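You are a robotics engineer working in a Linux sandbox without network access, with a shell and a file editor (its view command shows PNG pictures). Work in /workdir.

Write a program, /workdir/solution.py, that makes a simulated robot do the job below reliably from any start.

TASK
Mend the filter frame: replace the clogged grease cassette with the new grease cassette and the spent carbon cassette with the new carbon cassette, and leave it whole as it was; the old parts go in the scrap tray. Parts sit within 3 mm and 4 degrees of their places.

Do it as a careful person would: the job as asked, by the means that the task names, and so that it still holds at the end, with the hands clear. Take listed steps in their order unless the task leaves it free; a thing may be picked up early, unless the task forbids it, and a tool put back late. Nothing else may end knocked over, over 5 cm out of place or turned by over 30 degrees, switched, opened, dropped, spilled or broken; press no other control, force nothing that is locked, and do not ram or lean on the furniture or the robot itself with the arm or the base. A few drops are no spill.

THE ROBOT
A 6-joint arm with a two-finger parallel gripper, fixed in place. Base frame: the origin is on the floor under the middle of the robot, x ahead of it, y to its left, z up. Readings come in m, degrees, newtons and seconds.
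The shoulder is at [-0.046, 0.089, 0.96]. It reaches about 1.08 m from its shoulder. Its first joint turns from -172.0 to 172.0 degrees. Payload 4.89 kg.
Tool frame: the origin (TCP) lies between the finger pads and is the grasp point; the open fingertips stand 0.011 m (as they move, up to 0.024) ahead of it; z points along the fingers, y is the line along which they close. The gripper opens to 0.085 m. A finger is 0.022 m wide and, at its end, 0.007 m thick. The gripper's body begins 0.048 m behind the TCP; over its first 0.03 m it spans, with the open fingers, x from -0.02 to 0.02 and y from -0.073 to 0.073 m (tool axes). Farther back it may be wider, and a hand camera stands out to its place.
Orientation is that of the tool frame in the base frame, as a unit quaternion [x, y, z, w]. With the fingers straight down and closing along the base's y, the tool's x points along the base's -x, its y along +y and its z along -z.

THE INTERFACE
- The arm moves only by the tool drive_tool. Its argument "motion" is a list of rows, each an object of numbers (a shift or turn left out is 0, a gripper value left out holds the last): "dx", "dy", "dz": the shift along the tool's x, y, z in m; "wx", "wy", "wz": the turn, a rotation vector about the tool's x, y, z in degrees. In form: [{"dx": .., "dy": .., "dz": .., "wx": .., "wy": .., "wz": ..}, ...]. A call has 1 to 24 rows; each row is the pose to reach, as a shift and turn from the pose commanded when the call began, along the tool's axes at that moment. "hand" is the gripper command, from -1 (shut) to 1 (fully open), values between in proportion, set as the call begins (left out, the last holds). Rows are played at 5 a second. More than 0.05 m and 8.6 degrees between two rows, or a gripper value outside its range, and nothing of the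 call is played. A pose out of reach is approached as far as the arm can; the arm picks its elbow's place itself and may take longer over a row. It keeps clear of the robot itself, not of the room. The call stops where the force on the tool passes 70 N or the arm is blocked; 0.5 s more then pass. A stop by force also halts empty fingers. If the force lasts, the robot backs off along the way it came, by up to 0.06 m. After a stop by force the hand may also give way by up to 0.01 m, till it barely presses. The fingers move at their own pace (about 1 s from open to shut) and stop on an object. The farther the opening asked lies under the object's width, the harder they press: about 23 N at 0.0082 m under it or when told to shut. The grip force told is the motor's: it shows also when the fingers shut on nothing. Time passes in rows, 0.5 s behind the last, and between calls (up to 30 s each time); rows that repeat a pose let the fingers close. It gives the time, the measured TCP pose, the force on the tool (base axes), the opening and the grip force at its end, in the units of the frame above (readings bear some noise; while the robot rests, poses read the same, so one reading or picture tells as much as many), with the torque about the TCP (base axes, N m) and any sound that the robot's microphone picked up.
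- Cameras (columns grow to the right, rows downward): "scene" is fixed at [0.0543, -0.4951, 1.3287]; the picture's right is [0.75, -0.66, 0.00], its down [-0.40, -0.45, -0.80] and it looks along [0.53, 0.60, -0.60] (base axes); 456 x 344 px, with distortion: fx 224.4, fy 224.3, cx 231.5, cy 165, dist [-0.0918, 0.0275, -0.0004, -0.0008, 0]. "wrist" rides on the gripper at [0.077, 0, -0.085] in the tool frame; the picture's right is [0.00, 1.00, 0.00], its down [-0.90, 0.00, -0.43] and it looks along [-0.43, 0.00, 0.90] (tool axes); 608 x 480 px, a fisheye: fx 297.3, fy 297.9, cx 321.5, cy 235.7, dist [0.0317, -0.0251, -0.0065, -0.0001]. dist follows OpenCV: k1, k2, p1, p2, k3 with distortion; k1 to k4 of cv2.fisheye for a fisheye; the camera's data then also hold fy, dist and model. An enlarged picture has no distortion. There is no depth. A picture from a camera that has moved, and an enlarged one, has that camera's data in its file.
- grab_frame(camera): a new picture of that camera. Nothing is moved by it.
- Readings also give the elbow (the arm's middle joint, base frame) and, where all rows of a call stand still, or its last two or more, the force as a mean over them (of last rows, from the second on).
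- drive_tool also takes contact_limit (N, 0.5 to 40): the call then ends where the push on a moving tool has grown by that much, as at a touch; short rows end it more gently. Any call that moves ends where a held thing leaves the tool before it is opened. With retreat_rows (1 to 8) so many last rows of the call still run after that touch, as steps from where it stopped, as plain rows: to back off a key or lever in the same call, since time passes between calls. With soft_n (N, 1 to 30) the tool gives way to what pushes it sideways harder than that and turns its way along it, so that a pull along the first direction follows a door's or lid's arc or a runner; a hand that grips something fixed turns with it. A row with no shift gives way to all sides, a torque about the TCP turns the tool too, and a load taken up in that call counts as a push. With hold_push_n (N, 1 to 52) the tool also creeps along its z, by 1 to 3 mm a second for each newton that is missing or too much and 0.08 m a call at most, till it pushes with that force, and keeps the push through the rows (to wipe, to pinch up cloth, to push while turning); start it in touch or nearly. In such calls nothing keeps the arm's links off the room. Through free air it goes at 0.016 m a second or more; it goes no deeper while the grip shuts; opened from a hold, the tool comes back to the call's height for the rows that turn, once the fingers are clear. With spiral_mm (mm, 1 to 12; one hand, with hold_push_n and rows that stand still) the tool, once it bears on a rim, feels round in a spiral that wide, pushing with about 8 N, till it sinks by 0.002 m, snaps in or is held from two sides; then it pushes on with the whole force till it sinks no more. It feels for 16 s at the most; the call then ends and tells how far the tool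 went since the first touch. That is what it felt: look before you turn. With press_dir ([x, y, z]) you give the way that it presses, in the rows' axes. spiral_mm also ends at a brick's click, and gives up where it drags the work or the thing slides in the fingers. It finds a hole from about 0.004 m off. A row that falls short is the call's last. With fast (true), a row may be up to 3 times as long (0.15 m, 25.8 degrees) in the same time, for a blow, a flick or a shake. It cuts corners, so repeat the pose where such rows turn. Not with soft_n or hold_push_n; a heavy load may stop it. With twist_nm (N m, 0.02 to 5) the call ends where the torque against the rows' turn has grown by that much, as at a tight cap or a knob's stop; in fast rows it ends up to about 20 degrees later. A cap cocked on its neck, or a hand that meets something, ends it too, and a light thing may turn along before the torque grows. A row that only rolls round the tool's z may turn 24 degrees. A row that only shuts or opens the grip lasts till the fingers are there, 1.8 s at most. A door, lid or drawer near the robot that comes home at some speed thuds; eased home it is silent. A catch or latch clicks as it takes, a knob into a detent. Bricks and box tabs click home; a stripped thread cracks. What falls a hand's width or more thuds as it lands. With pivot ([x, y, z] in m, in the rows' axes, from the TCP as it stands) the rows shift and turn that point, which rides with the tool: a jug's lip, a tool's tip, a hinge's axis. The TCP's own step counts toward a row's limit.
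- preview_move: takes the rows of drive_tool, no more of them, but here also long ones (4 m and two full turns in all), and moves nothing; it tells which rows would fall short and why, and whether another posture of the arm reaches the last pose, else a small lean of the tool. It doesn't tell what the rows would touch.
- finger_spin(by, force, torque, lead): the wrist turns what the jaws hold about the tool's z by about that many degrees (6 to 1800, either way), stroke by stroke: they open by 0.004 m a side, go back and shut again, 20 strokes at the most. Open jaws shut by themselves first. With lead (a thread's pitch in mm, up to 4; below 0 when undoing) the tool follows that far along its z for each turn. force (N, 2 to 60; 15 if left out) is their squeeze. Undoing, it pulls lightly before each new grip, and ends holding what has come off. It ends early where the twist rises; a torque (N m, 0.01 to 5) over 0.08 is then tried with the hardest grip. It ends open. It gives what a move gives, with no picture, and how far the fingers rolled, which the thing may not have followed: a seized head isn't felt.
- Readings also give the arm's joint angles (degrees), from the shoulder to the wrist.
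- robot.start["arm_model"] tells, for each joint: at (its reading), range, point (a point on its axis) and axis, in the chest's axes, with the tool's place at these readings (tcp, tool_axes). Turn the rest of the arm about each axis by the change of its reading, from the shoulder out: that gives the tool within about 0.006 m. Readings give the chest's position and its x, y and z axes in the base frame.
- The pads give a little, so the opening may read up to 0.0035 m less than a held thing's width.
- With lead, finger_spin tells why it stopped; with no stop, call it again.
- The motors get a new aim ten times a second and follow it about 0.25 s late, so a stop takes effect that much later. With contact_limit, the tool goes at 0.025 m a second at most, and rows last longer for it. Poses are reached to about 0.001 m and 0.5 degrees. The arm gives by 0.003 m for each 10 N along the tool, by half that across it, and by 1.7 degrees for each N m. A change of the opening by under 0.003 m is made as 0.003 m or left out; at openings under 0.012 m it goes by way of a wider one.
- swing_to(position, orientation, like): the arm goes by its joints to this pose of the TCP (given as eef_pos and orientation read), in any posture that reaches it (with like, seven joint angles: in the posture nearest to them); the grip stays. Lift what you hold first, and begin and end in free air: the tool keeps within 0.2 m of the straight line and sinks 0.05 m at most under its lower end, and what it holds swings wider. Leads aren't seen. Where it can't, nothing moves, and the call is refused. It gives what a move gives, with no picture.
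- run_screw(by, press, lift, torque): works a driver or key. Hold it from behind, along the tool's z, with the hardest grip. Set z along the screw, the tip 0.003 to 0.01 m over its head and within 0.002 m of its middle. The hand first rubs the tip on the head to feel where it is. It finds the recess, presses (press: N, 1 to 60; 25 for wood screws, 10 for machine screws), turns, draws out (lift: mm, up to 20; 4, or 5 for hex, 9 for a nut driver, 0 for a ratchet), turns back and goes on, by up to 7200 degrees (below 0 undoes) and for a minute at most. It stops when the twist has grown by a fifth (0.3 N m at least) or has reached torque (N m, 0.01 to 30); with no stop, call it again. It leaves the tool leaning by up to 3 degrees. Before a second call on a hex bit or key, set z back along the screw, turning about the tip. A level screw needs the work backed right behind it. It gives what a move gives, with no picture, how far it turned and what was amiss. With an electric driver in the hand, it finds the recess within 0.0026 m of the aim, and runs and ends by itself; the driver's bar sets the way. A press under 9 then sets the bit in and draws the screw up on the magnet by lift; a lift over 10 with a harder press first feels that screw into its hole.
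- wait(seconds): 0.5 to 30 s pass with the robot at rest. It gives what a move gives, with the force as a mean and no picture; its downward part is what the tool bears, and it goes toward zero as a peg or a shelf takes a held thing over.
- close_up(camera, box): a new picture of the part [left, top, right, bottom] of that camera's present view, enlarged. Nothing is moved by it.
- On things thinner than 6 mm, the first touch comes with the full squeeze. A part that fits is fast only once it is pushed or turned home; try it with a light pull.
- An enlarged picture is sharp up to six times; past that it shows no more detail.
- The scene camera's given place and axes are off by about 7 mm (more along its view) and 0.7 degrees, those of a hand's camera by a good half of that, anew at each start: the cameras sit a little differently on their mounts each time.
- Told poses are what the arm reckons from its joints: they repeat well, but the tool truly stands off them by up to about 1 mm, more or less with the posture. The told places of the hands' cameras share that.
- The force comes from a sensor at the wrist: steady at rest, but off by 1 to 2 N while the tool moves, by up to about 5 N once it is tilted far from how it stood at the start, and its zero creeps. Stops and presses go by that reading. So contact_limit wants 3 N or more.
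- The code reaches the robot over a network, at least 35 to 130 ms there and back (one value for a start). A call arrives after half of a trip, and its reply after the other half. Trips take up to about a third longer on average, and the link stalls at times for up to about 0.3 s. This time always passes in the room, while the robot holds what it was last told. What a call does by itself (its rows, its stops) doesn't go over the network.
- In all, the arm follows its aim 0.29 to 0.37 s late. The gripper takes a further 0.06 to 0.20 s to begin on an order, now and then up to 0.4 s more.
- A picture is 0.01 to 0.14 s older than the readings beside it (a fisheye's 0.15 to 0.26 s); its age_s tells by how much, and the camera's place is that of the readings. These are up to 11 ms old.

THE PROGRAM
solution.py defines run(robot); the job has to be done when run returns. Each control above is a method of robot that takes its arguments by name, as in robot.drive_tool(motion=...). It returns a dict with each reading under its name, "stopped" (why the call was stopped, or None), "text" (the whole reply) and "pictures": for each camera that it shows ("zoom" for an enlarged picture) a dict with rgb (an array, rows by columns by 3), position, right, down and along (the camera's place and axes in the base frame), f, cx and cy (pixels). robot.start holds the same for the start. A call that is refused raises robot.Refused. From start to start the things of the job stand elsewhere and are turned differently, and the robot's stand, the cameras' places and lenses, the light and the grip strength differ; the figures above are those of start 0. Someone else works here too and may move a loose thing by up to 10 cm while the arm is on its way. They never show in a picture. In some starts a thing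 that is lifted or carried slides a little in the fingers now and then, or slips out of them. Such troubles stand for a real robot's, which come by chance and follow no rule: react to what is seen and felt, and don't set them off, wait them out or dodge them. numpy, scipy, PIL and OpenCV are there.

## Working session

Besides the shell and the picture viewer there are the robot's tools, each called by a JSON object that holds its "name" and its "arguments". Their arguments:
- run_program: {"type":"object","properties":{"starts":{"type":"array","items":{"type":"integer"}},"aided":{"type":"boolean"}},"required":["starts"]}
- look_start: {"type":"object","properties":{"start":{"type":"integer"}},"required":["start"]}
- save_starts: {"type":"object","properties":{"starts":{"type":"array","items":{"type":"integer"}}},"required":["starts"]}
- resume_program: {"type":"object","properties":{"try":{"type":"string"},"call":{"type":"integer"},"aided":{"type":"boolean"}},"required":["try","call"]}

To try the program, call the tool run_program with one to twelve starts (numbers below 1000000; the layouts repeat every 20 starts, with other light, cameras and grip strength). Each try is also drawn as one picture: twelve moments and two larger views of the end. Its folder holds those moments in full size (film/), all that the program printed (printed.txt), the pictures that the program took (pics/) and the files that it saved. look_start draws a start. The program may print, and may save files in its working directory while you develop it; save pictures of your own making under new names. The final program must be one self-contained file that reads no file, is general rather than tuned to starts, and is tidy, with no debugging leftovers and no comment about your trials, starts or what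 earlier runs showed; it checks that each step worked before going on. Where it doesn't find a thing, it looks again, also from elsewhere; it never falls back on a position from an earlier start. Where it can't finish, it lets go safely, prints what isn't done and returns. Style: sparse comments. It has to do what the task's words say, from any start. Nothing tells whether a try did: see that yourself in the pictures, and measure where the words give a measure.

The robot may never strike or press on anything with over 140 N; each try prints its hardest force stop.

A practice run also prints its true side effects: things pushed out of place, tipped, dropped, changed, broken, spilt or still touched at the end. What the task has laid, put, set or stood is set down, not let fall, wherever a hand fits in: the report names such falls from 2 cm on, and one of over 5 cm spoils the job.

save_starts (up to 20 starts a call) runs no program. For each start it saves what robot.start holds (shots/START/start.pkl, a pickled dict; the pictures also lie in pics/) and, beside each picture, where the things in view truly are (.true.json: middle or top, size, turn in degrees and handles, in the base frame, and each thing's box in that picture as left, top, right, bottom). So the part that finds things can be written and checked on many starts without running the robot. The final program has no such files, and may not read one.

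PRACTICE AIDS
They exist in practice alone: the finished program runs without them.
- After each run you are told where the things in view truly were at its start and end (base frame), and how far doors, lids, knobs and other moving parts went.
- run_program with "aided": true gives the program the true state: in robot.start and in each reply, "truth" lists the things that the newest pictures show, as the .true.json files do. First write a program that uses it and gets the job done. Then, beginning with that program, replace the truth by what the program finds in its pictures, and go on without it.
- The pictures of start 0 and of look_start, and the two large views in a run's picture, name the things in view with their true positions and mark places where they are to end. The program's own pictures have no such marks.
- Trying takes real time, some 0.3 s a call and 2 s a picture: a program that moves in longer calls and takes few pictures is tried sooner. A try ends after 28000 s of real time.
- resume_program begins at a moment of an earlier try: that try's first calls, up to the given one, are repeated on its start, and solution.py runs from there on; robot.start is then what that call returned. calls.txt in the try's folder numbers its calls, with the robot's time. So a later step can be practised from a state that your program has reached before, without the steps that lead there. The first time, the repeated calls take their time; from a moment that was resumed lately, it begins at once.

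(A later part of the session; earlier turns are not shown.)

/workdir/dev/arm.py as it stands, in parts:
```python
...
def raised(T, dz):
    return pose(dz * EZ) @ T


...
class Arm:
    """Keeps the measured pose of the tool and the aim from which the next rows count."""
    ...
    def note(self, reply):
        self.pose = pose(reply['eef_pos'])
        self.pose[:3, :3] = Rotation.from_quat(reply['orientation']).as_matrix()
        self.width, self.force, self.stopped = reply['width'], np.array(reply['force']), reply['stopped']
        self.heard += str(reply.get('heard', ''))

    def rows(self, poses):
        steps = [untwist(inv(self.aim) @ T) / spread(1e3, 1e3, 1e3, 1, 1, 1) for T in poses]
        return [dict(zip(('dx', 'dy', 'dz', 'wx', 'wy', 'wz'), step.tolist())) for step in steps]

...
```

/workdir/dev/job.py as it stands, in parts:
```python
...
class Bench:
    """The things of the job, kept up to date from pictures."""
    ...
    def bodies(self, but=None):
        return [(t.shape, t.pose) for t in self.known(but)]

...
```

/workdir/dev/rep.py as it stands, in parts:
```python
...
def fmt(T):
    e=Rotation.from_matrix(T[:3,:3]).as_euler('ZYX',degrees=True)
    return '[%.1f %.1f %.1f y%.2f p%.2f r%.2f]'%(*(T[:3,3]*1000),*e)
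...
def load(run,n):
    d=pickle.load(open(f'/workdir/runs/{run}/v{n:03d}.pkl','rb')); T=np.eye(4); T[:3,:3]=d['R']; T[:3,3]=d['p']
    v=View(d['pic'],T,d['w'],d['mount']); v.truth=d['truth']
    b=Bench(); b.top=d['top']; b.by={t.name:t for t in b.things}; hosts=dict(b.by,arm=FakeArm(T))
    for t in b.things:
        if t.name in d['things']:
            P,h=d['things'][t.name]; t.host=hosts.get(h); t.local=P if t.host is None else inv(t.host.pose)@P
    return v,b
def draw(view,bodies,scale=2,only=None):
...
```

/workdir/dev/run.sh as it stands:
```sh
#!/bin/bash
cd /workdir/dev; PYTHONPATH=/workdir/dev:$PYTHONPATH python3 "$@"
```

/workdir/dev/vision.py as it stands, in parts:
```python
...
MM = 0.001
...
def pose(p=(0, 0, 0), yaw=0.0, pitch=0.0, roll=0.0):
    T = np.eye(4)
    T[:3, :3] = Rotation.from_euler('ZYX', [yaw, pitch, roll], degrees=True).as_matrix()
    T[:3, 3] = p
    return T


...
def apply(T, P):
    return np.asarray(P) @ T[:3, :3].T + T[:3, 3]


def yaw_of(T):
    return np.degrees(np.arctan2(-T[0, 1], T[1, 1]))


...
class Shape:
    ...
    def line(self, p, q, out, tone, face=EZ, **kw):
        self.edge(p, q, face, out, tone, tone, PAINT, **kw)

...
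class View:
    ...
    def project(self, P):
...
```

```bash
cd /workdir/runs; awk '/STEP 3/,/STEP 5/' 022_start4/log.txt | grep -v "fit \|cand\|GAP" | cut -c1-200 | head -90
```

```text
STEP 3 call 20
> park right retainer
  > fetch right retainer
    #23 drive 23 {'hand': -0.2} t 76.8 [0.6441, 0.2283, 0.903] F [-0.1, -0.2, 0.4] T [0.03, -0.02, 0.0] w 0.0335 0.0  
    #24 picture v011 [644.1 228.3 903.0 y99.82 p0.24 r-179.90]
    track filter frame True [633.1 291.8 752.8 y9.70 p0.01 r0.02] TRUE [0.649, 0.295] y10.0 tilt 0 z0.752 0.1s
    #27 drive 3  t 78.4 [0.6433, 0.2276, 0.8639] F [0.4, 0.2, 0.3] T [-0.05, 0.06, 0.0] w 0.0335 0.1  
    #28 drive 10 {'contact_limit': 6} t 81.2 [0.6435, 0.2275, 0.8184] F [0.2, 0.1, -0.2] T [-0.02, 0.01, 0.0] w 0.0335 0.1  
    #29 drive 1 {'hand': -1.0} t 82.7 [0.6438, 0.2276, 0.8186] F [-0.1, 0.0, 0.1] T [-0.01, -0.03, 0.0] w 0.0116 37.6 pop 
    #30 drive 7  t 85.0 [0.6439, 0.2276, 0.8343] F [-1.0, 1.7, -10.4] T [-0.38, -0.1, 0.19] w 0.0119 37.9 snap 
    #31 drive 8  t 87.2 [0.6447, 0.2262, 0.8205] F [-0.2, -2.7, -5.7] T [0.25, 0.17, 0.13] w 0.0119 38.1  
    #32 drive 7  t 89.3 [0.644, 0.2279, 0.8365] F [-0.1, 1.5, -10.9] T [-0.31, -0.06, 0.06] w 0.0119 38.2  
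    #33 drive 9  t 91.7 [0.645, 0.226, 0.8205] F [-0.6, -2.9, -4.7] T [0.24, 0.05, 0.12] w 0.0119 37.4  
    #34 drive 7  t 93.8 [0.644, 0.2274, 0.8404] F [-0.5, 1.8, -10.7] T [-0.42, -0.12, 0.05] w 0.0119 37.7  
    #35 drive 10  t 96.5 [0.6443, 0.227, 0.8216] F [-0.6, -2.8, -1.7] T [0.32, 0.05, 0.0] w 0.0119 37.4  
    #36 drive 7  t 98.5 [0.6441, 0.2275, 0.8422] F [-0.7, 0.3, -9.4] T [-0.41, -0.13, 0.09] w 0.0119 38.0  
    #37 drive 11  t 101.4 [0.6441, 0.2269, 0.8228] F [-2.0, -4.2, 5.5] T [0.23, 0.09, 0.01] w 0.0119 37.9  
    !! Setback won't come free
  !! Setback won't come free
> let_go
  #38 drive 11 {'contact_limit': 4} t 102.4 [0.6439, 0.2269, 0.8228] F [-0.2, -0.6, -8.1] T [0.02, 0.05, -0.01] w 0.0119 37.6  stopped in row 2: the force on the tool changed by as much as was asked; 
  #39 drive 1 {'hand': -0.2} t 103.7 [0.6443, 0.228, 0.8226] F [0.4, 0.2, 0.1] T [-0.01, 0.05, -0.01] w 0.0343 0.0  
  #40 drive 10  t 106.3 [0.6438, 0.2293, 0.9326] F [0.4, 0.5, -0.4] T [-0.09, 0.04, -0.01] w 0.0343 0.1  
> hunt
  #41 drive 16 {'hand': 1.0} t 111.2 [0.5449, 0.1777, 0.9521] F [-0.1, -0.5, -0.2] T [0.06, -0.01, 0.02] w 0.0853 0.0  
  #42 picture v012 [544.9 177.7 952.1 y-179.77 p-0.00 r-179.77]
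  #43 drive 8 {'hand': 1.0} t 113.5 [0.5444, 0.2781, 0.9525] F [0.3, -0.2, -0.1] T [0.02, 0.04, 0.0] w 0.0853 0.0  
  #44 picture v013 [544.4 278.1 952.5 y-179.77 p-0.00 r-179.77]
  > search right retainer
  search right retainer True [644.1 227.7 774.3 y9.70 p0.01 r0.02] TRUE [0.644, 0.227] y9.0 tilt 0 z0.773 1.6s
> park right retainer
  > fetch right retainer
    #47 drive 16 {'hand': -0.2} t 119.9 [0.6441, 0.2275, 0.9036] F [0.4, -0.2, -0.4] T [0.02, 0.07, -0.01] w 0.0343 0.0  
    #48 picture v014 [644.1 227.5 903.6 y99.82 p-0.16 r179.99]
    track filter frame True [633.5 290.9 752.9 y9.28 p0.04 r-0.01] TRUE [0.649, 0.293] y9.0 tilt 0 z0.752 0.1s
    #51 drive 4  t 121.7 [0.6442, 0.2279, 0.8638] F [-0.4, -0.1, 0.2] T [0.02, -0.07, 0.0] w 0.0343 0.0  
    #52 drive 10 {'contact_limit': 6} t 124.5 [0.6443, 0.227, 0.8185] F [0.4, 0.2, 0.0] T [-0.04, 0.04, 0.01] w 0.0343 0.1  
    #53 drive 1 {'hand': -1.0} t 126.0 [0.644, 0.2269, 0.8186] F [-1.0, 0.0, -0.1] T [-0.04, 0.05, 0.0] w 0.0116 37.5  
    #54 drive 7  t 128.2 [0.6437, 0.2273, 0.8344] F [0.2, 0.8, -11.0] T [-0.29, -0.07, 0.02] w 0.0119 37.6  
    #55 drive 8  t 130.4 [0.6442, 0.2261, 0.8206] F [0.3, -3.4, -5.7] T [0.34, 0.1, 0.04] w 0.0119 37.9  
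    #56 drive 7  t 132.5 [0.6439, 0.2275, 0.8364] F [0.0, 1.0, -10.7] T [-0.31, -0.05, 0.08] w 0.0119 38.3  
    #57 drive 9  t 134.9 [0.6449, 0.2258, 0.8204] F [0.2, -2.7, -5.5] T [0.3, 0.1, 0.05] w 0.0119 37.7  
    #58 drive 7  t 137.0 [0.6441, 0.227, 0.8436] F [0.2, 0.2, -0.8] T [-0.02, 0.03, -0.01] w 0.0119 37.9 pop 
    #59 drive 4  t 138.5 [0.6441, 0.2273, 0.8521] F [0.2, -0.1, -0.1] T [0.0, 0.03, -0.01] w 0.0119 37.7  
  #60 drive 9  t 140.9 [0.6453, -0.0112, 0.8559] F [0.3, -0.6, -0.2] T [0.09, 0.03, 0.0] w 0.0119 38.4  
  INJECT drop of right retainer [645.2 -11.6 811.7 y9.44 p0.15 r-0.41]
  #61 drive 3 {'hand': -0.45} t 142.2 [0.6447, -0.0494, 0.8557] F [-0.4, -0.1, 0.0] T [0.0, -0.06, 0.0] w 0.0235 0.0  
  !! Setback slipped out of the fingers
> let_go
  #62 drive 1 {'hand': -0.2} t 143.5 [0.6447, -0.0494, 0.8558] F [-0.2, 0.1, 0.0] T [-0.02, -0.03, 0.0] w 0.0343 0.1  
  #63 drive 8  t 145.7 [0.6445, -0.0494, 0.9327] F [0.1, 0.0, -0.1] T [-0.01, 0.02, -0.01] w 0.0343 0.0  
> hunt
  #64 drive 16 {'hand': 1.0} t 150.4 [0.545, -0.0994, 0.9531] F [0.4, -0.2, 0.2] T [0.05, 0.06, 0.0] w 0.0853 0.0  
  #65 picture v015 [545.0 -99.4 953.1 y-180.00 p0.00 r179.89]
  #66 drive 8 {'hand': 1.0} t 152.7 [0.5447, 0.001, 0.9528] F [0.2, -0.1, 0.3] T [0.02, 0.01, -0.01] w 0.0853 0.1  
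  #67 picture v016 [544.7 1.0 952.8 y-179.54 p-0.12 r-179.77]
  > search right retainer
  search right retainer True [649.3 -39.1 766.9 y8.90 p0.10 r-0.07] TRUE [0.649, -0.039] y9.0 tilt 0 z0.767 4.8s
> park right retainer
  > fetch right retainer
    #70 drive 16 {'hand': -0.2} t 162.3 [0.6498, -0.0389, 0.897] F [-0.4, 0.4, 0.1] T [-0.08, -0.06, -0.01] w 0.0335 0.1  
    #71 picture v017 [649.8 -38.9 897.0 y98.76 p0.07 r-179.91]
    track right retainer True [648.6 -39.7 765.9 y9.21 p0.13 r0.24] TRUE [0.649, -0.039] y9.0 tilt 0 z0.767 0.1s
    #74 drive 4  t 164.0 [0.649, -0.0396, 0.8556] F [0.0, -0.7, 1.0] T [0.11, 0.0, 0.01] w 0.0335 0.2  
    #75 drive 10 {'contact_limit': 6} t 166.9 [0.6488, -0.04, 0.8111] F [-0.2, 0.2, 0.3] T [-0.02, -0.04, 0.02] w 0.0335 0.1  
    #76 drive 1 {'hand': -1.0} t 168.3 [0.6487, -0.04, 0.8112] F [-0.4, 0.2, 0.5] T [-0.03, -0.02, 0.03] w 0.0119 38.0  
    #77 drive 6  t 170.2 [0.6487, -0.0402, 0.8268] F [0.2, 0.5, -1.1] T [-0.07, -0.03, -0.02] w 0.0119 37.8  
    #78 drive 5  t 171.8 [0.649, -0.0403, 0.8451] F [-0.2, 0.1, -1.0] T [-0.02, -0.07, -0.01] w 0.0119 37.7  
  #79 drive 10  t 174.5 [0.6441, -0.209, 0.8566] F [-0.2, 0.6, -0.6] T [-0.08, -0.06, 0.02] w 0.0119 37.7  
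  #80 drive 7  t 176.6 [0.6456, -0.2664, 0.8478] F [-0.2, 0.2, -0.9] T [-0.04, -0.06, 0.01] w 0.0119 37.4  
  #81 picture v018 [645.6 -266.4 847.8 y90.00 p0.24 r179.92]
  track_held right retainer True [646.1 -265.3 804.9 y0.09 p0.15 r0.44] TRUE [0.645, -0.265] y0.0 tilt 0 z0.804 0.1s
  #82 drive 8 {'contact_limit': 5} t 179.5 [0.6445, -0.2665, 0.8052] F [0.7, -0.5, 1.1] T [0.05, 0.04, 0.0] w 0.0119 38.1  stopped in row 8: the force on the tool changed by as much as was asked; the 
  !! Setback didn't come to rest on the table
> let_go
  #83 drive 12  t 182.5 [0.6487, -0.0411, 0.8535] F [0.0, -0.2, -0.6] T [0.0, -0.04, 0.0] w 0.0119 37.9  
  #84 drive 21 {'contact_limit': 4} t 185.8 [0.6487, -0.0408, 0.8111] F [-0.4, -0.3, 1.1] T [0.04, -0.09, 0.01] w 0.0119 38.2  stopped in row 13: the force on the tool changed by as much as was asked;
  #85 drive 1 {'hand': -0.2} t 187.0 [0.6487, -0.0408, 0.8111] F [-0.4, -0.2, 0.6] T [0.03, -0.06, 0.01] w 0.034 0.2  
  #86 drive 11  t 189.9 [0.6484, -0.0411, 0.9322] F [0.1, -0.4, -0.3] T [0.06, 0.02, 0.0] w 0.034 0.1  
> hunt
  #87 drive 16 {'hand': 1.0} t 194.8 [0.5494, -0.0906, 0.9523] F [0.2, 0.3, 0.0] T [-0.05, 0.04, 0.0] w 0.0853 0.0  
  #88 picture v019 [549.4 -90.6 952.3 y-179.89 p0.11 r179.89]
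  #89 drive 8 {'hand': 1.0} t 197.1 [0.549, 0.0101, 0.9524] F [-0.1, 0.0, 0.4] T [0.03, -0.04, 0.0] w 0.0853 0.1  
  #90 picture v020 [549.0 10.1 952.4 y-179.66 p0.11 r179.89]
  > search right retainer
  search right retainer True [648.5 -39.3 767.5 y9.22 p0.01 r0.06] TRUE [0.648, -0.04] y9.0 tilt 0 z0.767 4.4s
> park right retainer
  > fetch right retainer
    #93 drive 16 {'hand': -0.2} t 206.3 [0.6483, -0.0396, 0.8965] F [-0.3, 0.2, -0.2] T [-0.04, -0.05, -0.03] w 0.0335 0.1  
    #94 picture v021 [648.3 -39.6 896.5 y99.41 p-0.26 r-179.78]
```

```bash
cd /workdir/dev; cat s3.py s4.py; ls /workdir/runs | tr '\n' ' '; for d in /workdir/runs/017*; do echo $d; cat $d/printed.txt | cut -c1-200 | head -30; done
```

```text
def run(robot):
    arm = Arm(robot)
    arm.move(downward((0.62, 0.25, 0.98), 3), hand=-0.2)
    def rows(ps): return [dict(zip(('dx', 'dy', 'dz', 'wx', 'wy', 'wz'), (untwist(inv(arm.tool) @ T) / spread(1e3, 1e3, 1e3, 1, 1, 1)).tolist())) for T in ps]
    for ps in ([downward((0.8, 0.3, 0.88), 0), downward((0.8, 0.3, 0.79), -90)], [downward((0.72, 0.69, 0.88), -90)], [downward((0.72, 0.69, 0.88), -90, 20)]):
        r = robot.preview_move(motion=rows(ps))
        print({k: v for k, v in r.items() if k != 'pictures'})
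    arm.move(downward((0.72, 0.69, 0.95), 0))
    print(arm.tool[:3, 3], arm.stopped)
    r = robot.drive_tool(motion=[{'dx': 0.04}, {'dx': 0.08}, {'dx': 0.12}, {'dx': 0.12}, {'dx': 0.12}])
    print(r['text'])

def run(robot):
    arm = Arm(robot)
    A = arm.aim
    log = open('log.txt', 'w')
    def go(tag, x, n=3, show=True, **kw):
        goal = A @ twist(spread(*x))
        ps = [arm.aim @ twist(untwist(inv(arm.aim) @ goal) * k / n) for k in range(1, n + 1)] + [goal] * 2
        r = robot.drive_tool(motion=arm.rows(ps), **kw); arm.aim = goal; arm.note(r)
        if show or r.get('heard'): print(tag, np.array(x).tolist(), (untwist(inv(A) @ arm.pose) / spread(1, 1, 1, 1, 1, 1)).round(1), r['force'], r['wrist_torque'], r['width'], r.get('heard', ''), r['stopped'] or '', file=log, flush=True)
        return r.get('heard', '')
    Z = np.zeros(6); E = np.eye(6)
    for rep in range(3):
        for s in (12, 16, 20, 25, 30, 38):
            for pre in (0, 5):
                if pre: go('pre', pre * E[2], show=False)
                h = go('yank pre%d' % pre, -s * E[2], 1, show=False)
                free = arm.force[2] > -4
                print('   RESULT', s, pre, free, arm.force[2], file=log)
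                go('home', Z, 8, show=False)
                if free:
                    go('  RESNAP', 9 * E[2], 4, show=False); go('back', Z, 1, show=False)
                go('open', Z, 1, show=False, hand=-0.2); go('shut0', Z, 1, show=False, hand=-1)
002_start1 003_start17 004_start17 005_start17 006_start17 007_start0 007_start1 007_start10 007_start11 007_start2 007_start3 007_start4 007_start5 007_start6 007_start7 007_start8 007_start9 008_start1 008_start3 009_start1 010_start1 011_start17 011_start8 012_start8 013_start8 014_start8 015_start8 016_start8 017_start8 018_start17 019_start17 020_start17 021_start2 021_start4 021_start5 021_start8 022_start10 022_start2 022_start4 022_start6 /workdir/runs/017_start8
```

```bash
cd /workdir/runs; for d in 02[012]*; do echo $d; grep -h -A2 "hand': -1.0" $d/log.txt | grep -B1 -A1 "drive 7  t" | grep -B1 -A0 "drive 7  t" | grep "pop\|snap" -B1 | cut -c1-170 | head -12; done
```

```text
020_start17
021_start2
    #24 drive 1 {'hand': -1.0} t 53.5 [0.5759, 0.196, 0.8198] F [0.4, 0.3, 0.9] T [-0.03, 0.1, 0.02] w 0.012 34.9  
    #25 drive 7  t 55.5 [0.5756, 0.196, 0.8356] F [0.6, -0.4, -0.5] T [0.08, 0.11, 0.0] w 0.012 34.5 pop 
--
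    #42 drive 1 {'hand': -1.0} t 84.2 [0.5875, 0.3262, 0.8186] F [1.3, 0.3, 0.9] T [-0.03, 0.07, 0.03] w 0.012 34.4  
    #43 drive 7  t 86.2 [0.5873, 0.3261, 0.8348] F [1.0, 0.6, 0.1] T [-0.08, 0.17, 0.02] w 0.012 34.5 pop 
021_start4
    #24 drive 1 {'hand': -1.0} t 52.6 [0.644, 0.2276, 0.8182] F [0.8, 0.2, 0.6] T [-0.01, 0.04, 0.0] w 0.0116 38.3  
    #25 drive 7  t 54.7 [0.644, 0.2277, 0.8344] F [-0.1, 0.5, -0.4] T [-0.07, -0.02, -0.03] w 0.0116 37.7 pop 
--
    #42 drive 1 {'hand': -1.0} t 82.7 [0.6223, 0.3565, 0.8176] F [-0.2, -0.1, 0.2] T [0.02, 0.02, 0.0] w 0.0116 38.0  
    #43 drive 7  t 84.8 [0.6226, 0.3564, 0.8339] F [-0.2, 0.2, -0.6] T [-0.03, -0.02, 0.0] w 0.0116 37.5 pop 
021_start5
    #28 drive 1 {'hand': -1.0} t 81.3 [0.6901, 0.2779, 0.8194] F [-1.9, 0.4, 0.5] T [-0.07, 0.03, 0.01] w 0.0116 27.9  
    #29 drive 7  t 83.4 [0.6903, 0.278, 0.8353] F [0.1, 0.4, -0.2] T [-0.06, 0.02, -0.01] w 0.0116 27.4 pop 
--
    #46 drive 1 {'hand': -1.0} t 112.3 [0.6909, 0.4086, 0.8185] F [-3.1, 0.1, 0.2] T [-0.02, -0.05, 0.06] w 0.0119 27.2  
    #47 drive 7  t 114.5 [0.6921, 0.4084, 0.8352] F [0.5, -0.1, -0.3] T [0.02, 0.07, -0.02] w 0.0119 27.7 pop 
021_start8
    #24 drive 1 {'hand': -1.0} t 57.5 [0.7975, 0.3, 0.8195] F [-0.2, 0.2, 0.9] T [-0.05, 0.06, 0.02] w 0.0119 39.8  
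    #25 drive 7  t 59.6 [0.7977, 0.2998, 0.8356] F [0.1, 0.0, -0.1] T [0.0, 0.0, 0.01] w 0.0119 39.3 pop 
--
    #42 drive 1 {'hand': -1.0} t 88.8 [0.7786, 0.4283, 0.82] F [-3.2, -0.4, 1.0] T [-0.06, 0.02, 0.02] w 0.0119 39.5  
    #43 drive 7  t 90.9 [0.7784, 0.4283, 0.8354] F [0.4, 0.1, -0.1] T [-0.01, 0.05, 0.01] w 0.0119 39.7 pop 
022_start10
    #29 drive 1 {'hand': -1.0} t 71.8 [0.6101, 0.1862, 0.8198] F [-1.3, 0.1, 0.5] T [-0.04, -0.06, 0.0] w 0.012 37.1  
    #30 drive 7  t 74.0 [0.6099, 0.1864, 0.8357] F [0.2, 0.7, -0.6] T [-0.1, 0.03, -0.01] w 0.0115 37.2 pop 
--
    #85 drive 1 {'hand': -1.0} t 180.5 [0.5972, 0.3156, 0.819] F [-2.8, -0.1, 0.8] T [-0.06, 0.0, 0.0] w 0.0115 36.8  
    #86 drive 7  t 182.7 [0.5976, 0.3158, 0.8351] F [-0.1, 0.4, -0.5] T [-0.05, -0.02, -0.02] w 0.0115 36.5 pop 
022_start2
    #46 drive 1 {'hand': -1.0} t 113.3 [0.5757, 0.1951, 0.8172] F [0.3, -0.5, 0.6] T [0.02, 0.11, 0.04] w 0.0116 34.7  
    #47 drive 7  t 115.3 [0.5759, 0.1954, 0.834] F [0.8, 0.0, -0.2] T [0.03, 0.14, 0.0] w 0.0116 34.5 pop 
--
    #89 drive 1 {'hand': -1.0} t 200.1 [0.5868, 0.325, 0.8193] F [-1.1, 0.1, 0.8] T [0.03, 0.14, 0.02] w 0.012 34.5  
    #90 drive 7  t 202.1 [0.5867, 0.3249, 0.8354] F [1.6, -0.2, 0.1] T [0.04, 0.24, 0.01] w 0.012 34.4 pop 
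022_start4
    #29 drive 1 {'hand': -1.0} t 82.7 [0.6438, 0.2276, 0.8186] F [-0.1, 0.0, 0.1] T [-0.01, -0.03, 0.0] w 0.0116 37.6 pop 
    #30 drive 7  t 85.0 [0.6439, 0.2276, 0.8343] F [-1.0, 1.7, -10.4] T [-0.38, -0.1, 0.19] w 0.0119 37.9 snap 
--
    #156 drive 1 {'hand': -1.0} t 329.9 [0.6232, 0.3533, 0.8186] F [-1.4, -0.3, 0.2] T [0.03, -0.08, -0.02] w 0.0119 37.5  
    #157 drive 7  t 332.0 [0.6232, 0.353, 0.8351] F [0.1, 0.0, 0.0] T [-0.01, 0.01, -0.01] w 0.0119 37.9 pop 
022_start6
    #29 drive 1 {'hand': -1.0} t 83.6 [0.7904, 0.236, 0.8197] F [-0.1, 0.2, 0.0] T [-0.04, -0.02, 0.01] w 0.0121 38.7 pop 
    #30 drive 7  t 85.7 [0.7903, 0.2362, 0.8348] F [-1.2, 0.6, -11.3] T [-0.44, -0.04, 0.14] w 0.0121 39.4 snap 
--
    #70 drive 1 {'hand': -1.0} t 165.3 [0.7903, 0.2346, 0.8191] F [-0.1, -0.2, 0.6] T [0.01, -0.05, 0.02] w 0.0121 38.7  
    #71 drive 7  t 167.4 [0.7902, 0.2342, 0.8351] F [0.0, 0.3, -0.3] T [-0.04, -0.01, -0.01] w 0.0121 38.8 pop 
--
    #130 drive 1 {'hand': -1.0} t 284.2 [0.7994, 0.3645, 0.8194] F [1.6, 0.0, 0.4] T [-0.01, 0.02, 0.02] w 0.0121 38.8  
    #131 drive 7  t 286.4 [0.7992, 0.3644, 0.8354] F [0.1, 0.4, -0.7] T [-0.07, 0.01, 0.01] w 0.0121 38.9 pop 
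```

```bash
cd /workdir/dev; cat > s5.py <<'EOF'

def run(robot):
    arm = Arm(robot)
    A = arm.aim
    log = open('log.txt', 'w')
    def go(zs, **kw):
        ps = [raised(A, z * MM) for z in zs]
        r = robot.drive_tool(motion=arm.rows(ps), **kw); arm.aim = ps[-1]; arm.note(r)
        if r['stopped']: arm.aim = arm.pose
        return '%s/%.1f/%.1f' % (r.get('heard', ''), r['force'][2], (r['eef_pos'][2] - A[2, 3]) * 1000)
    print(go([-3, -6, -8, -8, -8]), go([0, 0]), file=log)
    for rep in range(5):
        for name, zs in (('p16', [-4] * 4 + [16] * 3), ('p24', [-4] * 4 + [24] * 3), ('k36', [-4] * 4 + [36] + [14] * 3), ('n16', [16] * 3), ('nk40', [40] + [14] * 3)):
            out = [go([0], hand=-0.2), go([0], hand=-1)]
            if 'pop' in out[1]:
                out.append('S' + go([4, 8, 12, 16, 16]))
            else:
                out.append(go(zs))
            free = arm.force[2] > -5
            out.append(go([12, 9, 6, 3, 0, -2, -2]))
            if free:
                out.append(go([-4, -6, -8, -9, -9, -9]))
            out.append(go([0, 0]))
            print(name, free, *out, file=log, flush=True)
EOF
cat vision.py arm.py s5.py > ../solution.py; grep -n "^29\|^ *29" /workdir/runs/022_start4/calls.txt | head -3
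```

```text
29:29 82.7 s drive_tool
290:290 566.3 s preview_move
291:291 566.4 s preview_move
```

{"name": "resume_program", "arguments": {"try": "022_start4", "call": 29, "aided": true}}

```text
start 4: the program ran to its end; ended at 331 s after 152 calls; force stops 0; side effects: fp wire1 is still touched; picture: runs/023_start4/film.png
truly, at the start (base frame, m): filter frame middle [0.649, 0.295, 0.792], turned -80.0 degrees; new grease cassette middle [0.574, -0.04, 0.771], turned 97.0 degrees; new carbon cassette middle [0.827, -0.038, 0.767], turned -99.0 degrees; backing grid middle [0.632, 0.358, 0.779], turned -80.0 degrees; backing grid middle [0.654, 0.229, 0.779], turned -80.0 degrees; wire retainer middle [0.622, 0.356, 0.795], turned -80.0 degrees; wire retainer middle [0.644, 0.228, 0.795], turned -80.0 degrees; clogged grease cassette middle [0.633, 0.292, 0.775], turned -80.0 degrees; spent carbon cassette middle [0.643, 0.294, 0.776], turned -80.0 degrees; scrap top [0.665, 0.624, 0.756], turned -89.0 degrees; brown work board middle [0.669, 0.319, 0.746], turned -89.0 degrees
truly, at the end (base frame, m): filter frame middle [0.649, 0.287, 0.792], turned -80.0 degrees; new grease cassette middle [0.574, -0.04, 0.771], turned 97.0 degrees; new carbon cassette middle [0.827, -0.038, 0.767], turned -99.0 degrees; backing grid middle [0.631, 0.35, 0.779], turned -80.0 degrees; backing grid middle [0.653, 0.223, 0.779], turned -80.0 degrees; wire retainer middle [0.622, 0.348, 0.795], turned -80.0 degrees; wire retainer middle [0.645, 0.22, 0.795], turned -80.0 degrees; clogged grease cassette middle [0.633, 0.284, 0.775], turned -80.0 degrees; spent carbon cassette middle [0.642, 0.286, 0.776], turned -80.0 degrees; scrap top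 [0.665, 0.625, 0.756], turned -89.0 degrees; brown work board middle [0.669, 0.32, 0.746], turned -89.0 degrees; leaflet middle [0.999, 0.352, 0.873], turned -92.0 degrees; scrap tray middle [0.665, 0.625, 0.772], turned -89.0 degrees
```

```bash
cat /workdir/runs/023_start4/log.txt
```

```text
snap/18.0/0.0 /0.2/0.0
p16 True /0.3/0.0 /0.1/0.0 pop/0.9/20.0 /5.5/1.4 snap/18.9/-0.1 /-0.6/0.0
p24 True /-0.2/0.0 /-0.3/0.0 pop/-0.6/24.2 /6.5/1.2 snap/20.3/-0.1 /0.5/-0.1
k36 True /0.2/-0.1 /0.1/-0.1 pop/-0.1/14.4 /6.2/1.0 snap/19.2/-0.3 /-0.2/-0.3
n16 True /0.1/-0.1 /0.2/-0.1 pop/-0.3/18.7 /9.0/1.8 snap/20.3/0.1 /0.1/-0.1
nk40 True /-0.2/-0.2 /-0.4/-0.3 pop/-0.2/14.0 /6.5/0.9 snap/18.7/-0.3 /0.4/-0.3
p16 True /0.0/-0.3 /0.1/-0.3 pop/-0.2/15.7 /6.8/0.8 snap/21.2/-0.4 /0.8/-0.3
p24 True /0.5/-0.3 /0.2/-0.3 pop/-0.2/24.0 /5.6/0.8 snap/18.6/-0.4 /-0.1/-0.3
k36 True /0.3/-0.1 /0.3/-0.1 pop/-0.3/14.3 /7.0/1.1 snap/20.9/-0.1 /0.4/-0.1
n16 True /0.2/0.1 /-0.3/0.0 pop/0.0/16.4 /6.4/1.1 snap/21.0/0.2 /0.5/0.2
nk40 True /0.5/0.2 /0.5/0.3 pop/0.4/13.8 /6.3/1.3 snap/20.7/0.0 /0.4/0.0
p16 True /0.1/0.0 /0.2/0.0 pop/-0.7/16.4 /6.6/1.4 snap/20.2/0.1 /-0.5/0.1
p24 True /0.0/0.3 /-0.1/0.3 pop/-0.2/24.3 /7.7/1.6 snap/20.6/0.4 /0.6/0.5
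k36 True /0.4/0.5 /0.7/0.5 pop/0.0/14.1 /6.8/1.4 snap/21.0/0.2 /0.1/0.3
n16 True /0.4/0.2 /0.3/0.3 pop/-0.6/16.1 /6.9/1.5 snap/21.0/0.2 /0.4/0.3
nk40 True /0.1/0.3 /0.0/0.3 pop/-0.3/13.9 /7.4/1.4 snap/20.9/0.2 /0.6/0.3
p16 True /0.0/0.3 /0.0/0.3 pop/-0.6/15.8 /6.2/1.4 snap/20.6/0.3 /0.3/0.3
p24 True /-0.1/0.3 /-0.1/0.4 pop/-0.9/24.0 /6.4/1.3 snap/20.0/0.2 /0.0/0.3
k36 True /-0.2/0.3 /-0.3/0.3 pop/0.2/14.5 /6.5/1.3 snap/20.4/0.4 /-0.1/0.5
n16 True /-0.2/0.4 /-0.1/0.4 pop/-0.5/16.1 /6.5/1.2 snap/20.1/0.2 /0.4/0.3
nk40 True /0.7/0.3 /0.2/0.3 pop/-0.4/14.6 /6.3/1.3 snap/20.5/0.1 /0.1/0.1
p16 True /-0.2/0.2 /-0.4/0.1 pop/-0.3/16.1 /6.0/1.4 snap/21.0/0.1 /0.6/0.1
p24 True /0.3/0.1 /0.6/0.2 pop/-0.4/23.8 /6.6/1.1 snap/20.6/0.2 /0.1/0.2
k36 True /-0.1/0.2 /-0.3/0.2 pop/-0.5/14.5 /6.2/1.2 snap/20.6/0.4 /-0.1/0.4
n16 True /0.0/0.2 /0.2/0.3 pop/-0.7/16.3 /6.2/1.2 snap/20.5/0.1 /-0.2/0.1
nk40 True /-0.4/0.2 /-0.3/0.2 pop/-0.6/14.4 /6.3/1.3 snap/21.1/0.1 /0.6/0.2
```

```bash
cd /workdir/runs; grep -n "contact_limit': [45]} " 022_start4/log.txt | cut -c1-175 | head -24; cd ../dev; cat > /tmp/a.py <<'EOF'
from rep import *
v,b=load('022_start4',18)
print([(t['name'],t['centre']) for t in v.truth])
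im=draw(v,b.bodies(),1)
v2,b2=load('022_start4',9)
cv2.imwrite('/tmp/a.png',np.hstack([im,np.asarray(v2.pic['rgb'])[:,:,::-1]]))
EOF
./run.sh /tmp/a.py
```

```text
153:  #38 drive 11 {'contact_limit': 4} t 102.4 [0.6439, 0.2269, 0.8228] F [-0.2, -0.6, -8.1] T [0.02, 0.05, -0.01] w 0.0119 37.6  stopped in row 2: the force on the tool chan
224:  #82 drive 8 {'contact_limit': 5} t 179.5 [0.6445, -0.2665, 0.8052] F [0.7, -0.5, 1.1] T [0.05, 0.04, 0.0] w 0.0119 38.1  stopped in row 8: the force on the tool changed 
228:  #84 drive 21 {'contact_limit': 4} t 185.8 [0.6487, -0.0408, 0.8111] F [-0.4, -0.3, 1.1] T [0.04, -0.09, 0.01] w 0.0119 38.2  stopped in row 13: the force on the tool cha
262:  #105 drive 5 {'contact_limit': 5} t 223.5 [0.8033, -0.2666, 0.81] F [-0.3, 0.1, 0.2] T [0.0, -0.04, 0.01] w 0.0116 37.1  
320:  #127 drive 8 {'contact_limit': 5} t 273.5 [0.8035, -0.2666, 0.8025] F [-0.4, -0.5, 0.3] T [0.06, -0.06, -0.01] w 0.0116 37.6  
321:  #128 drive 15 {'contact_limit': 4} t 275.9 [0.8036, -0.2668, 0.7844] F [0.7, -0.3, 0.1] T [0.11, 0.08, -0.01] w 0.0116 37.9  stopped in row 9: the force on the tool chan
403:  #162 drive 8 {'contact_limit': 5} t 343.6 [0.4855, -0.2707, 0.8038] F [-0.5, -0.5, -0.4] T [0.07, -0.06, -0.02] w 0.0116 38.4  
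404:  #163 drive 15 {'contact_limit': 4} t 345.9 [0.4854, -0.2708, 0.7854] F [0.8, -0.4, 1.1] T [0.06, 0.14, -0.01] w 0.0116 37.7  stopped in row 9: the force on the tool chan
425:  #180 drive 16 {'contact_limit': 5} t 377.4 [0.4715, -0.3891, 0.787] F [0.6, -0.5, -0.7] T [0.07, 0.07, 0.0] w 0.01 38.0  
426:  #181 drive 15 {'contact_limit': 4} t 379.6 [0.4711, -0.3894, 0.7687] F [-0.6, 0.1, -0.4] T [0.01, -0.14, -0.01] w 0.01 37.3  stopped in row 8: the force on the tool chan
448:  #199 drive 9 {'contact_limit': 5} t 411.6 [0.4706, -0.5222, 0.8237] F [0.1, -0.3, -0.4] T [0.04, 0.02, -0.01] w 0.01 37.6  
550:  #241 drive 16 {'contact_limit': 5} t 488.6 [0.4713, -0.5223, 0.7878] F [0.6, 0.1, -0.9] T [-0.03, 0.08, 0.01] w 0.01 37.8  
551:  #242 drive 15 {'contact_limit': 4} t 490.9 [0.4711, -0.5217, 0.7696] F [0.3, 0.2, -0.2] T [-0.06, 0.04, 0.01] w 0.01 38.4  stopped in row 9: the force on the tool change
576:  #261 drive 8 {'contact_limit': 5} t 524.1 [0.5635, 0.6147, 0.8107] F [0.0, -0.1, -1.1] T [0.01, -0.01, 0.0] w 0.01 37.7  
577:  #262 drive 15 {'contact_limit': 4} t 526.3 [0.564, 0.6151, 0.7943] F [0.1, -1.0, 0.7] T [0.09, 0.07, -0.02] w 0.01 38.0  stopped in row 8: the force on the tool changed 
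605:  #282 drive 13 {'contact_limit': 5} t 558.4 [0.6547, 0.6173, 0.8152] F [0.1, -0.8, -1.1] T [0.11, 0.06, -0.01] w 0.0119 37.9  
606:  #283 drive 15 {'contact_limit': 4} t 560.5 [0.656, 0.6179, 0.7994] F [0.6, 0.0, 0.3] T [0.23, -0.15, -0.01] w 0.0119 38.0  stopped in row 8: the force on the tool changeTraceback (most recent call last):
  File "/tmp/a.py", line 3, in <module>
    print([(t['name'],t['centre']) for t in v.truth])
                      ~^^^^^^^^^^
KeyError: 'centre'
```

View /tmp/a.png

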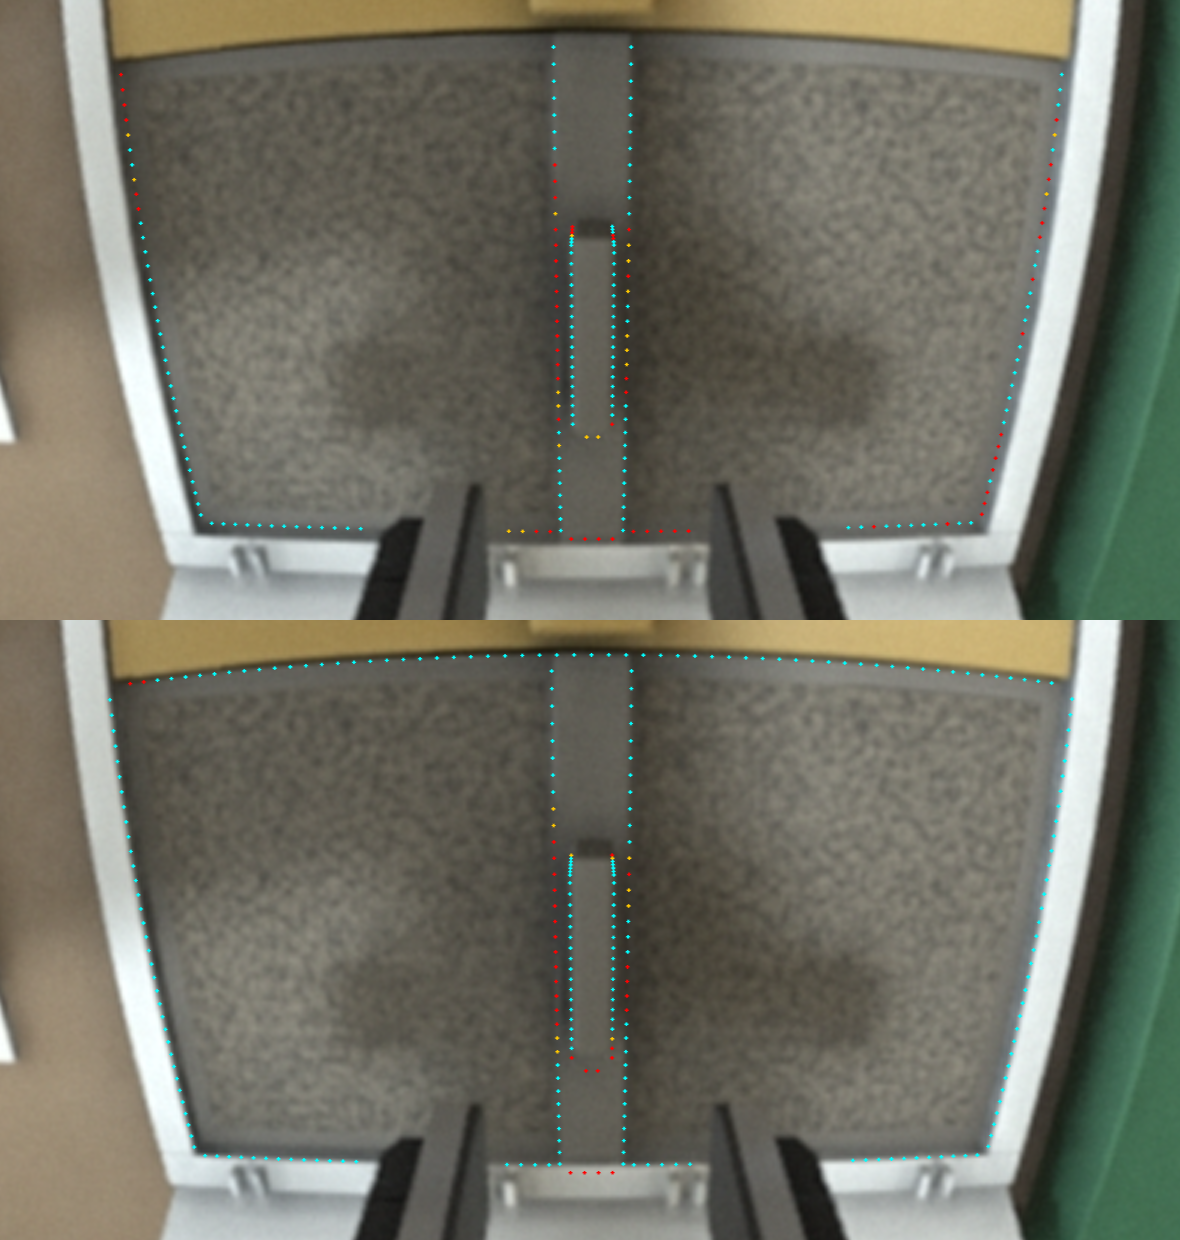

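```bash
cd /workdir/dev; cat > /tmp/a.py <<'EOF'
from rep import *
v,b=load('022_start4',18)
print([(t['name'],t.get('centre',t.get('top'))) for t in v.truth])
im=draw(v,b.bodies(),1)
v2,b2=load('022_start4',9)
im2=np.ascontiguousarray(np.asarray(v2.pic['rgb'])[:,:,::-1])
uv,_=v2.project(apply(pose((0.646,-0.265,0.74)),b.retainers[0].shape.corners))
cv2.polylines(im2,[uv.astype(np.int32)],True,(0,255,0))
cv2.imwrite('/tmp/a.png',np.hstack([im,im2]))
EOF
./run.sh /tmp/a.py
```

```text
[('filter frame', [0.65, 0.291, 0.792]), ('new grease cassette', [0.575, -0.257, 0.807]), ('new carbon cassette', [0.827, -0.038, 0.767]), ('backing grid', [0.633, 0.355, 0.779]), ('backing grid', [0.654, 0.227, 0.779]), ('wire retainer', [0.623, 0.353, 0.795]), ('wire retainer', [0.645, -0.265, 0.825]), ('clogged grease cassette', [0.634, 0.289, 0.775]), ('spent carbon cassette', [0.644, 0.291, 0.776]), ('scrap', [0.665, 0.624, 0.756]), ('impeller thumb nut', [0.729, -0.39, 0.754]), ('impeller', [0.629, -0.445, 0.758]), ('fan housing', [0.824, -0.525, 0.785]), ('fan motor', [0.673, -0.585, 0.77])]
```

View /tmp/a.png

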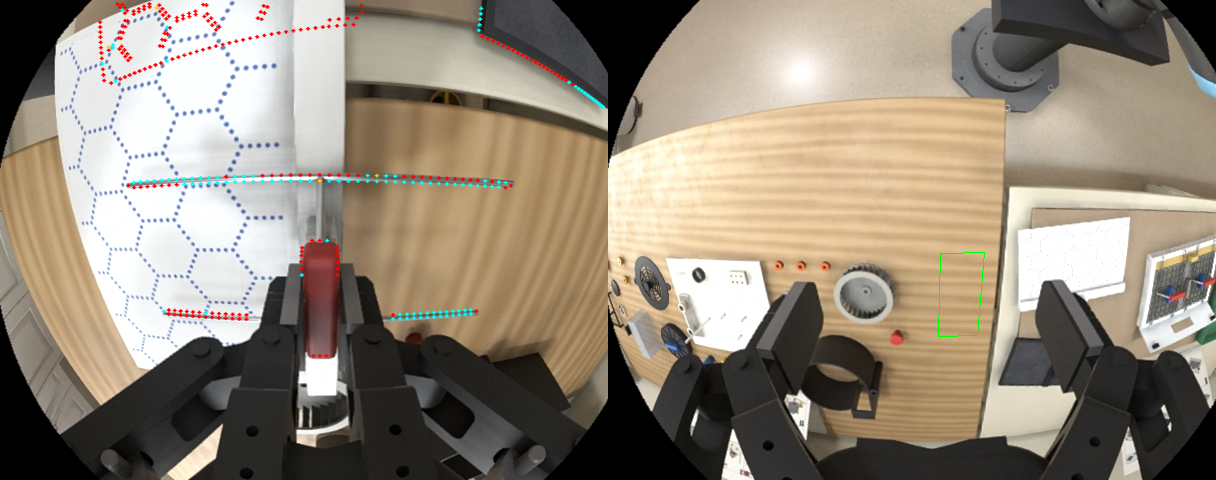

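```bash
cd /workdir/dev; cat > /tmp/a.py <<'EOF'
from rep import *
d=pickle.load(open('/workdir/runs/022_start4/state09.pkl','rb'))
s=pickle.load(open('/workdir/shots/4/start.pkl','rb'))
for j in s['arm_model']['joints'] if 'joints' in s['arm_model'] else s['arm_model']: print(j)
b=Bench()
aim=d['aim']; P=d['things']['new grease cassette'][1]; F=d['things']['filter frame'][1]
print(fmt(aim),fmt(P),fmt(F))
class A(Arm):
    def __init__(s): s.aim=aim
for g in b.new_grease.grips[:2]:
    for T in (P,F@b.new_grease.seat):
        goal=raised(T@g,0.085); print(fmt(goal),yaw_of(goal))
        ps=line(aim,goal,1.0)[::-4][::-1]
        print([ [round(v,2) for v in r.values()] for r in A().rows(ps)])
EOF
./run.sh /tmp/a.py
```

```text
at
range
point
axis
slides
tcp
tool_axes
[656.0 617.9 884.4 y90.97 p0.38 r-179.61] [574.0 -42.2 752.3 y-173.30 p-0.06 r0.12] [633.8 288.7 752.2 y9.52 p0.03 r-0.09]
[643.5 -33.9 880.2 y-83.30 p-0.12 r179.94] 96.70188140106579
[[-0.03, -0.0, 0.0, -0.07, -0.03, -7.43], [-0.13, -0.0, 0.0, -0.3, -0.13, -37.14], [-0.23, -0.01, 0.0, -0.49, -0.2, -66.86], [-0.34, -0.01, 0.0, -0.6, -0.27, -96.58], [-0.44, -0.02, 0.01, -0.64, -0.33, -126.29], [-0.55, -0.02, 0.01, -0.58, -0.43, -156.01], [-0.65, -0.02, 0.01, 0.36, 0.54, 174.27]]
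[564.8 277.2 884.3 y99.52 p0.09 r-179.97] -80.48013685118798
[[-0.34, -0.1, 0.0, -0.39, 0.26, -8.55]]
[643.5 -33.9 880.2 y96.70 p0.12 r-179.94] -83.29811859893424
[[-0.65, -0.02, 0.01, -0.36, 0.24, -5.73]]
[564.8 277.2 884.3 y-80.48 p-0.09 r179.97] 99.51986314881201
[[-0.03, -0.01, 0.0, -0.12, -0.06, -14.5], [-0.08, -0.02, 0.0, -0.34, -0.16, -43.51], [-0.13, -0.04, 0.0, -0.51, -0.24, -72.52], [-0.18, -0.05, 0.0, -0.62, -0.31, -101.52], [-0.23, -0.07, 0.0, -0.66, -0.39, -130.53], [-0.29, -0.08, 0.0, -0.6, -0.49, -159.54], [-0.34, -0.1, 0.0, 0.39, 0.59, 171.45]]
```

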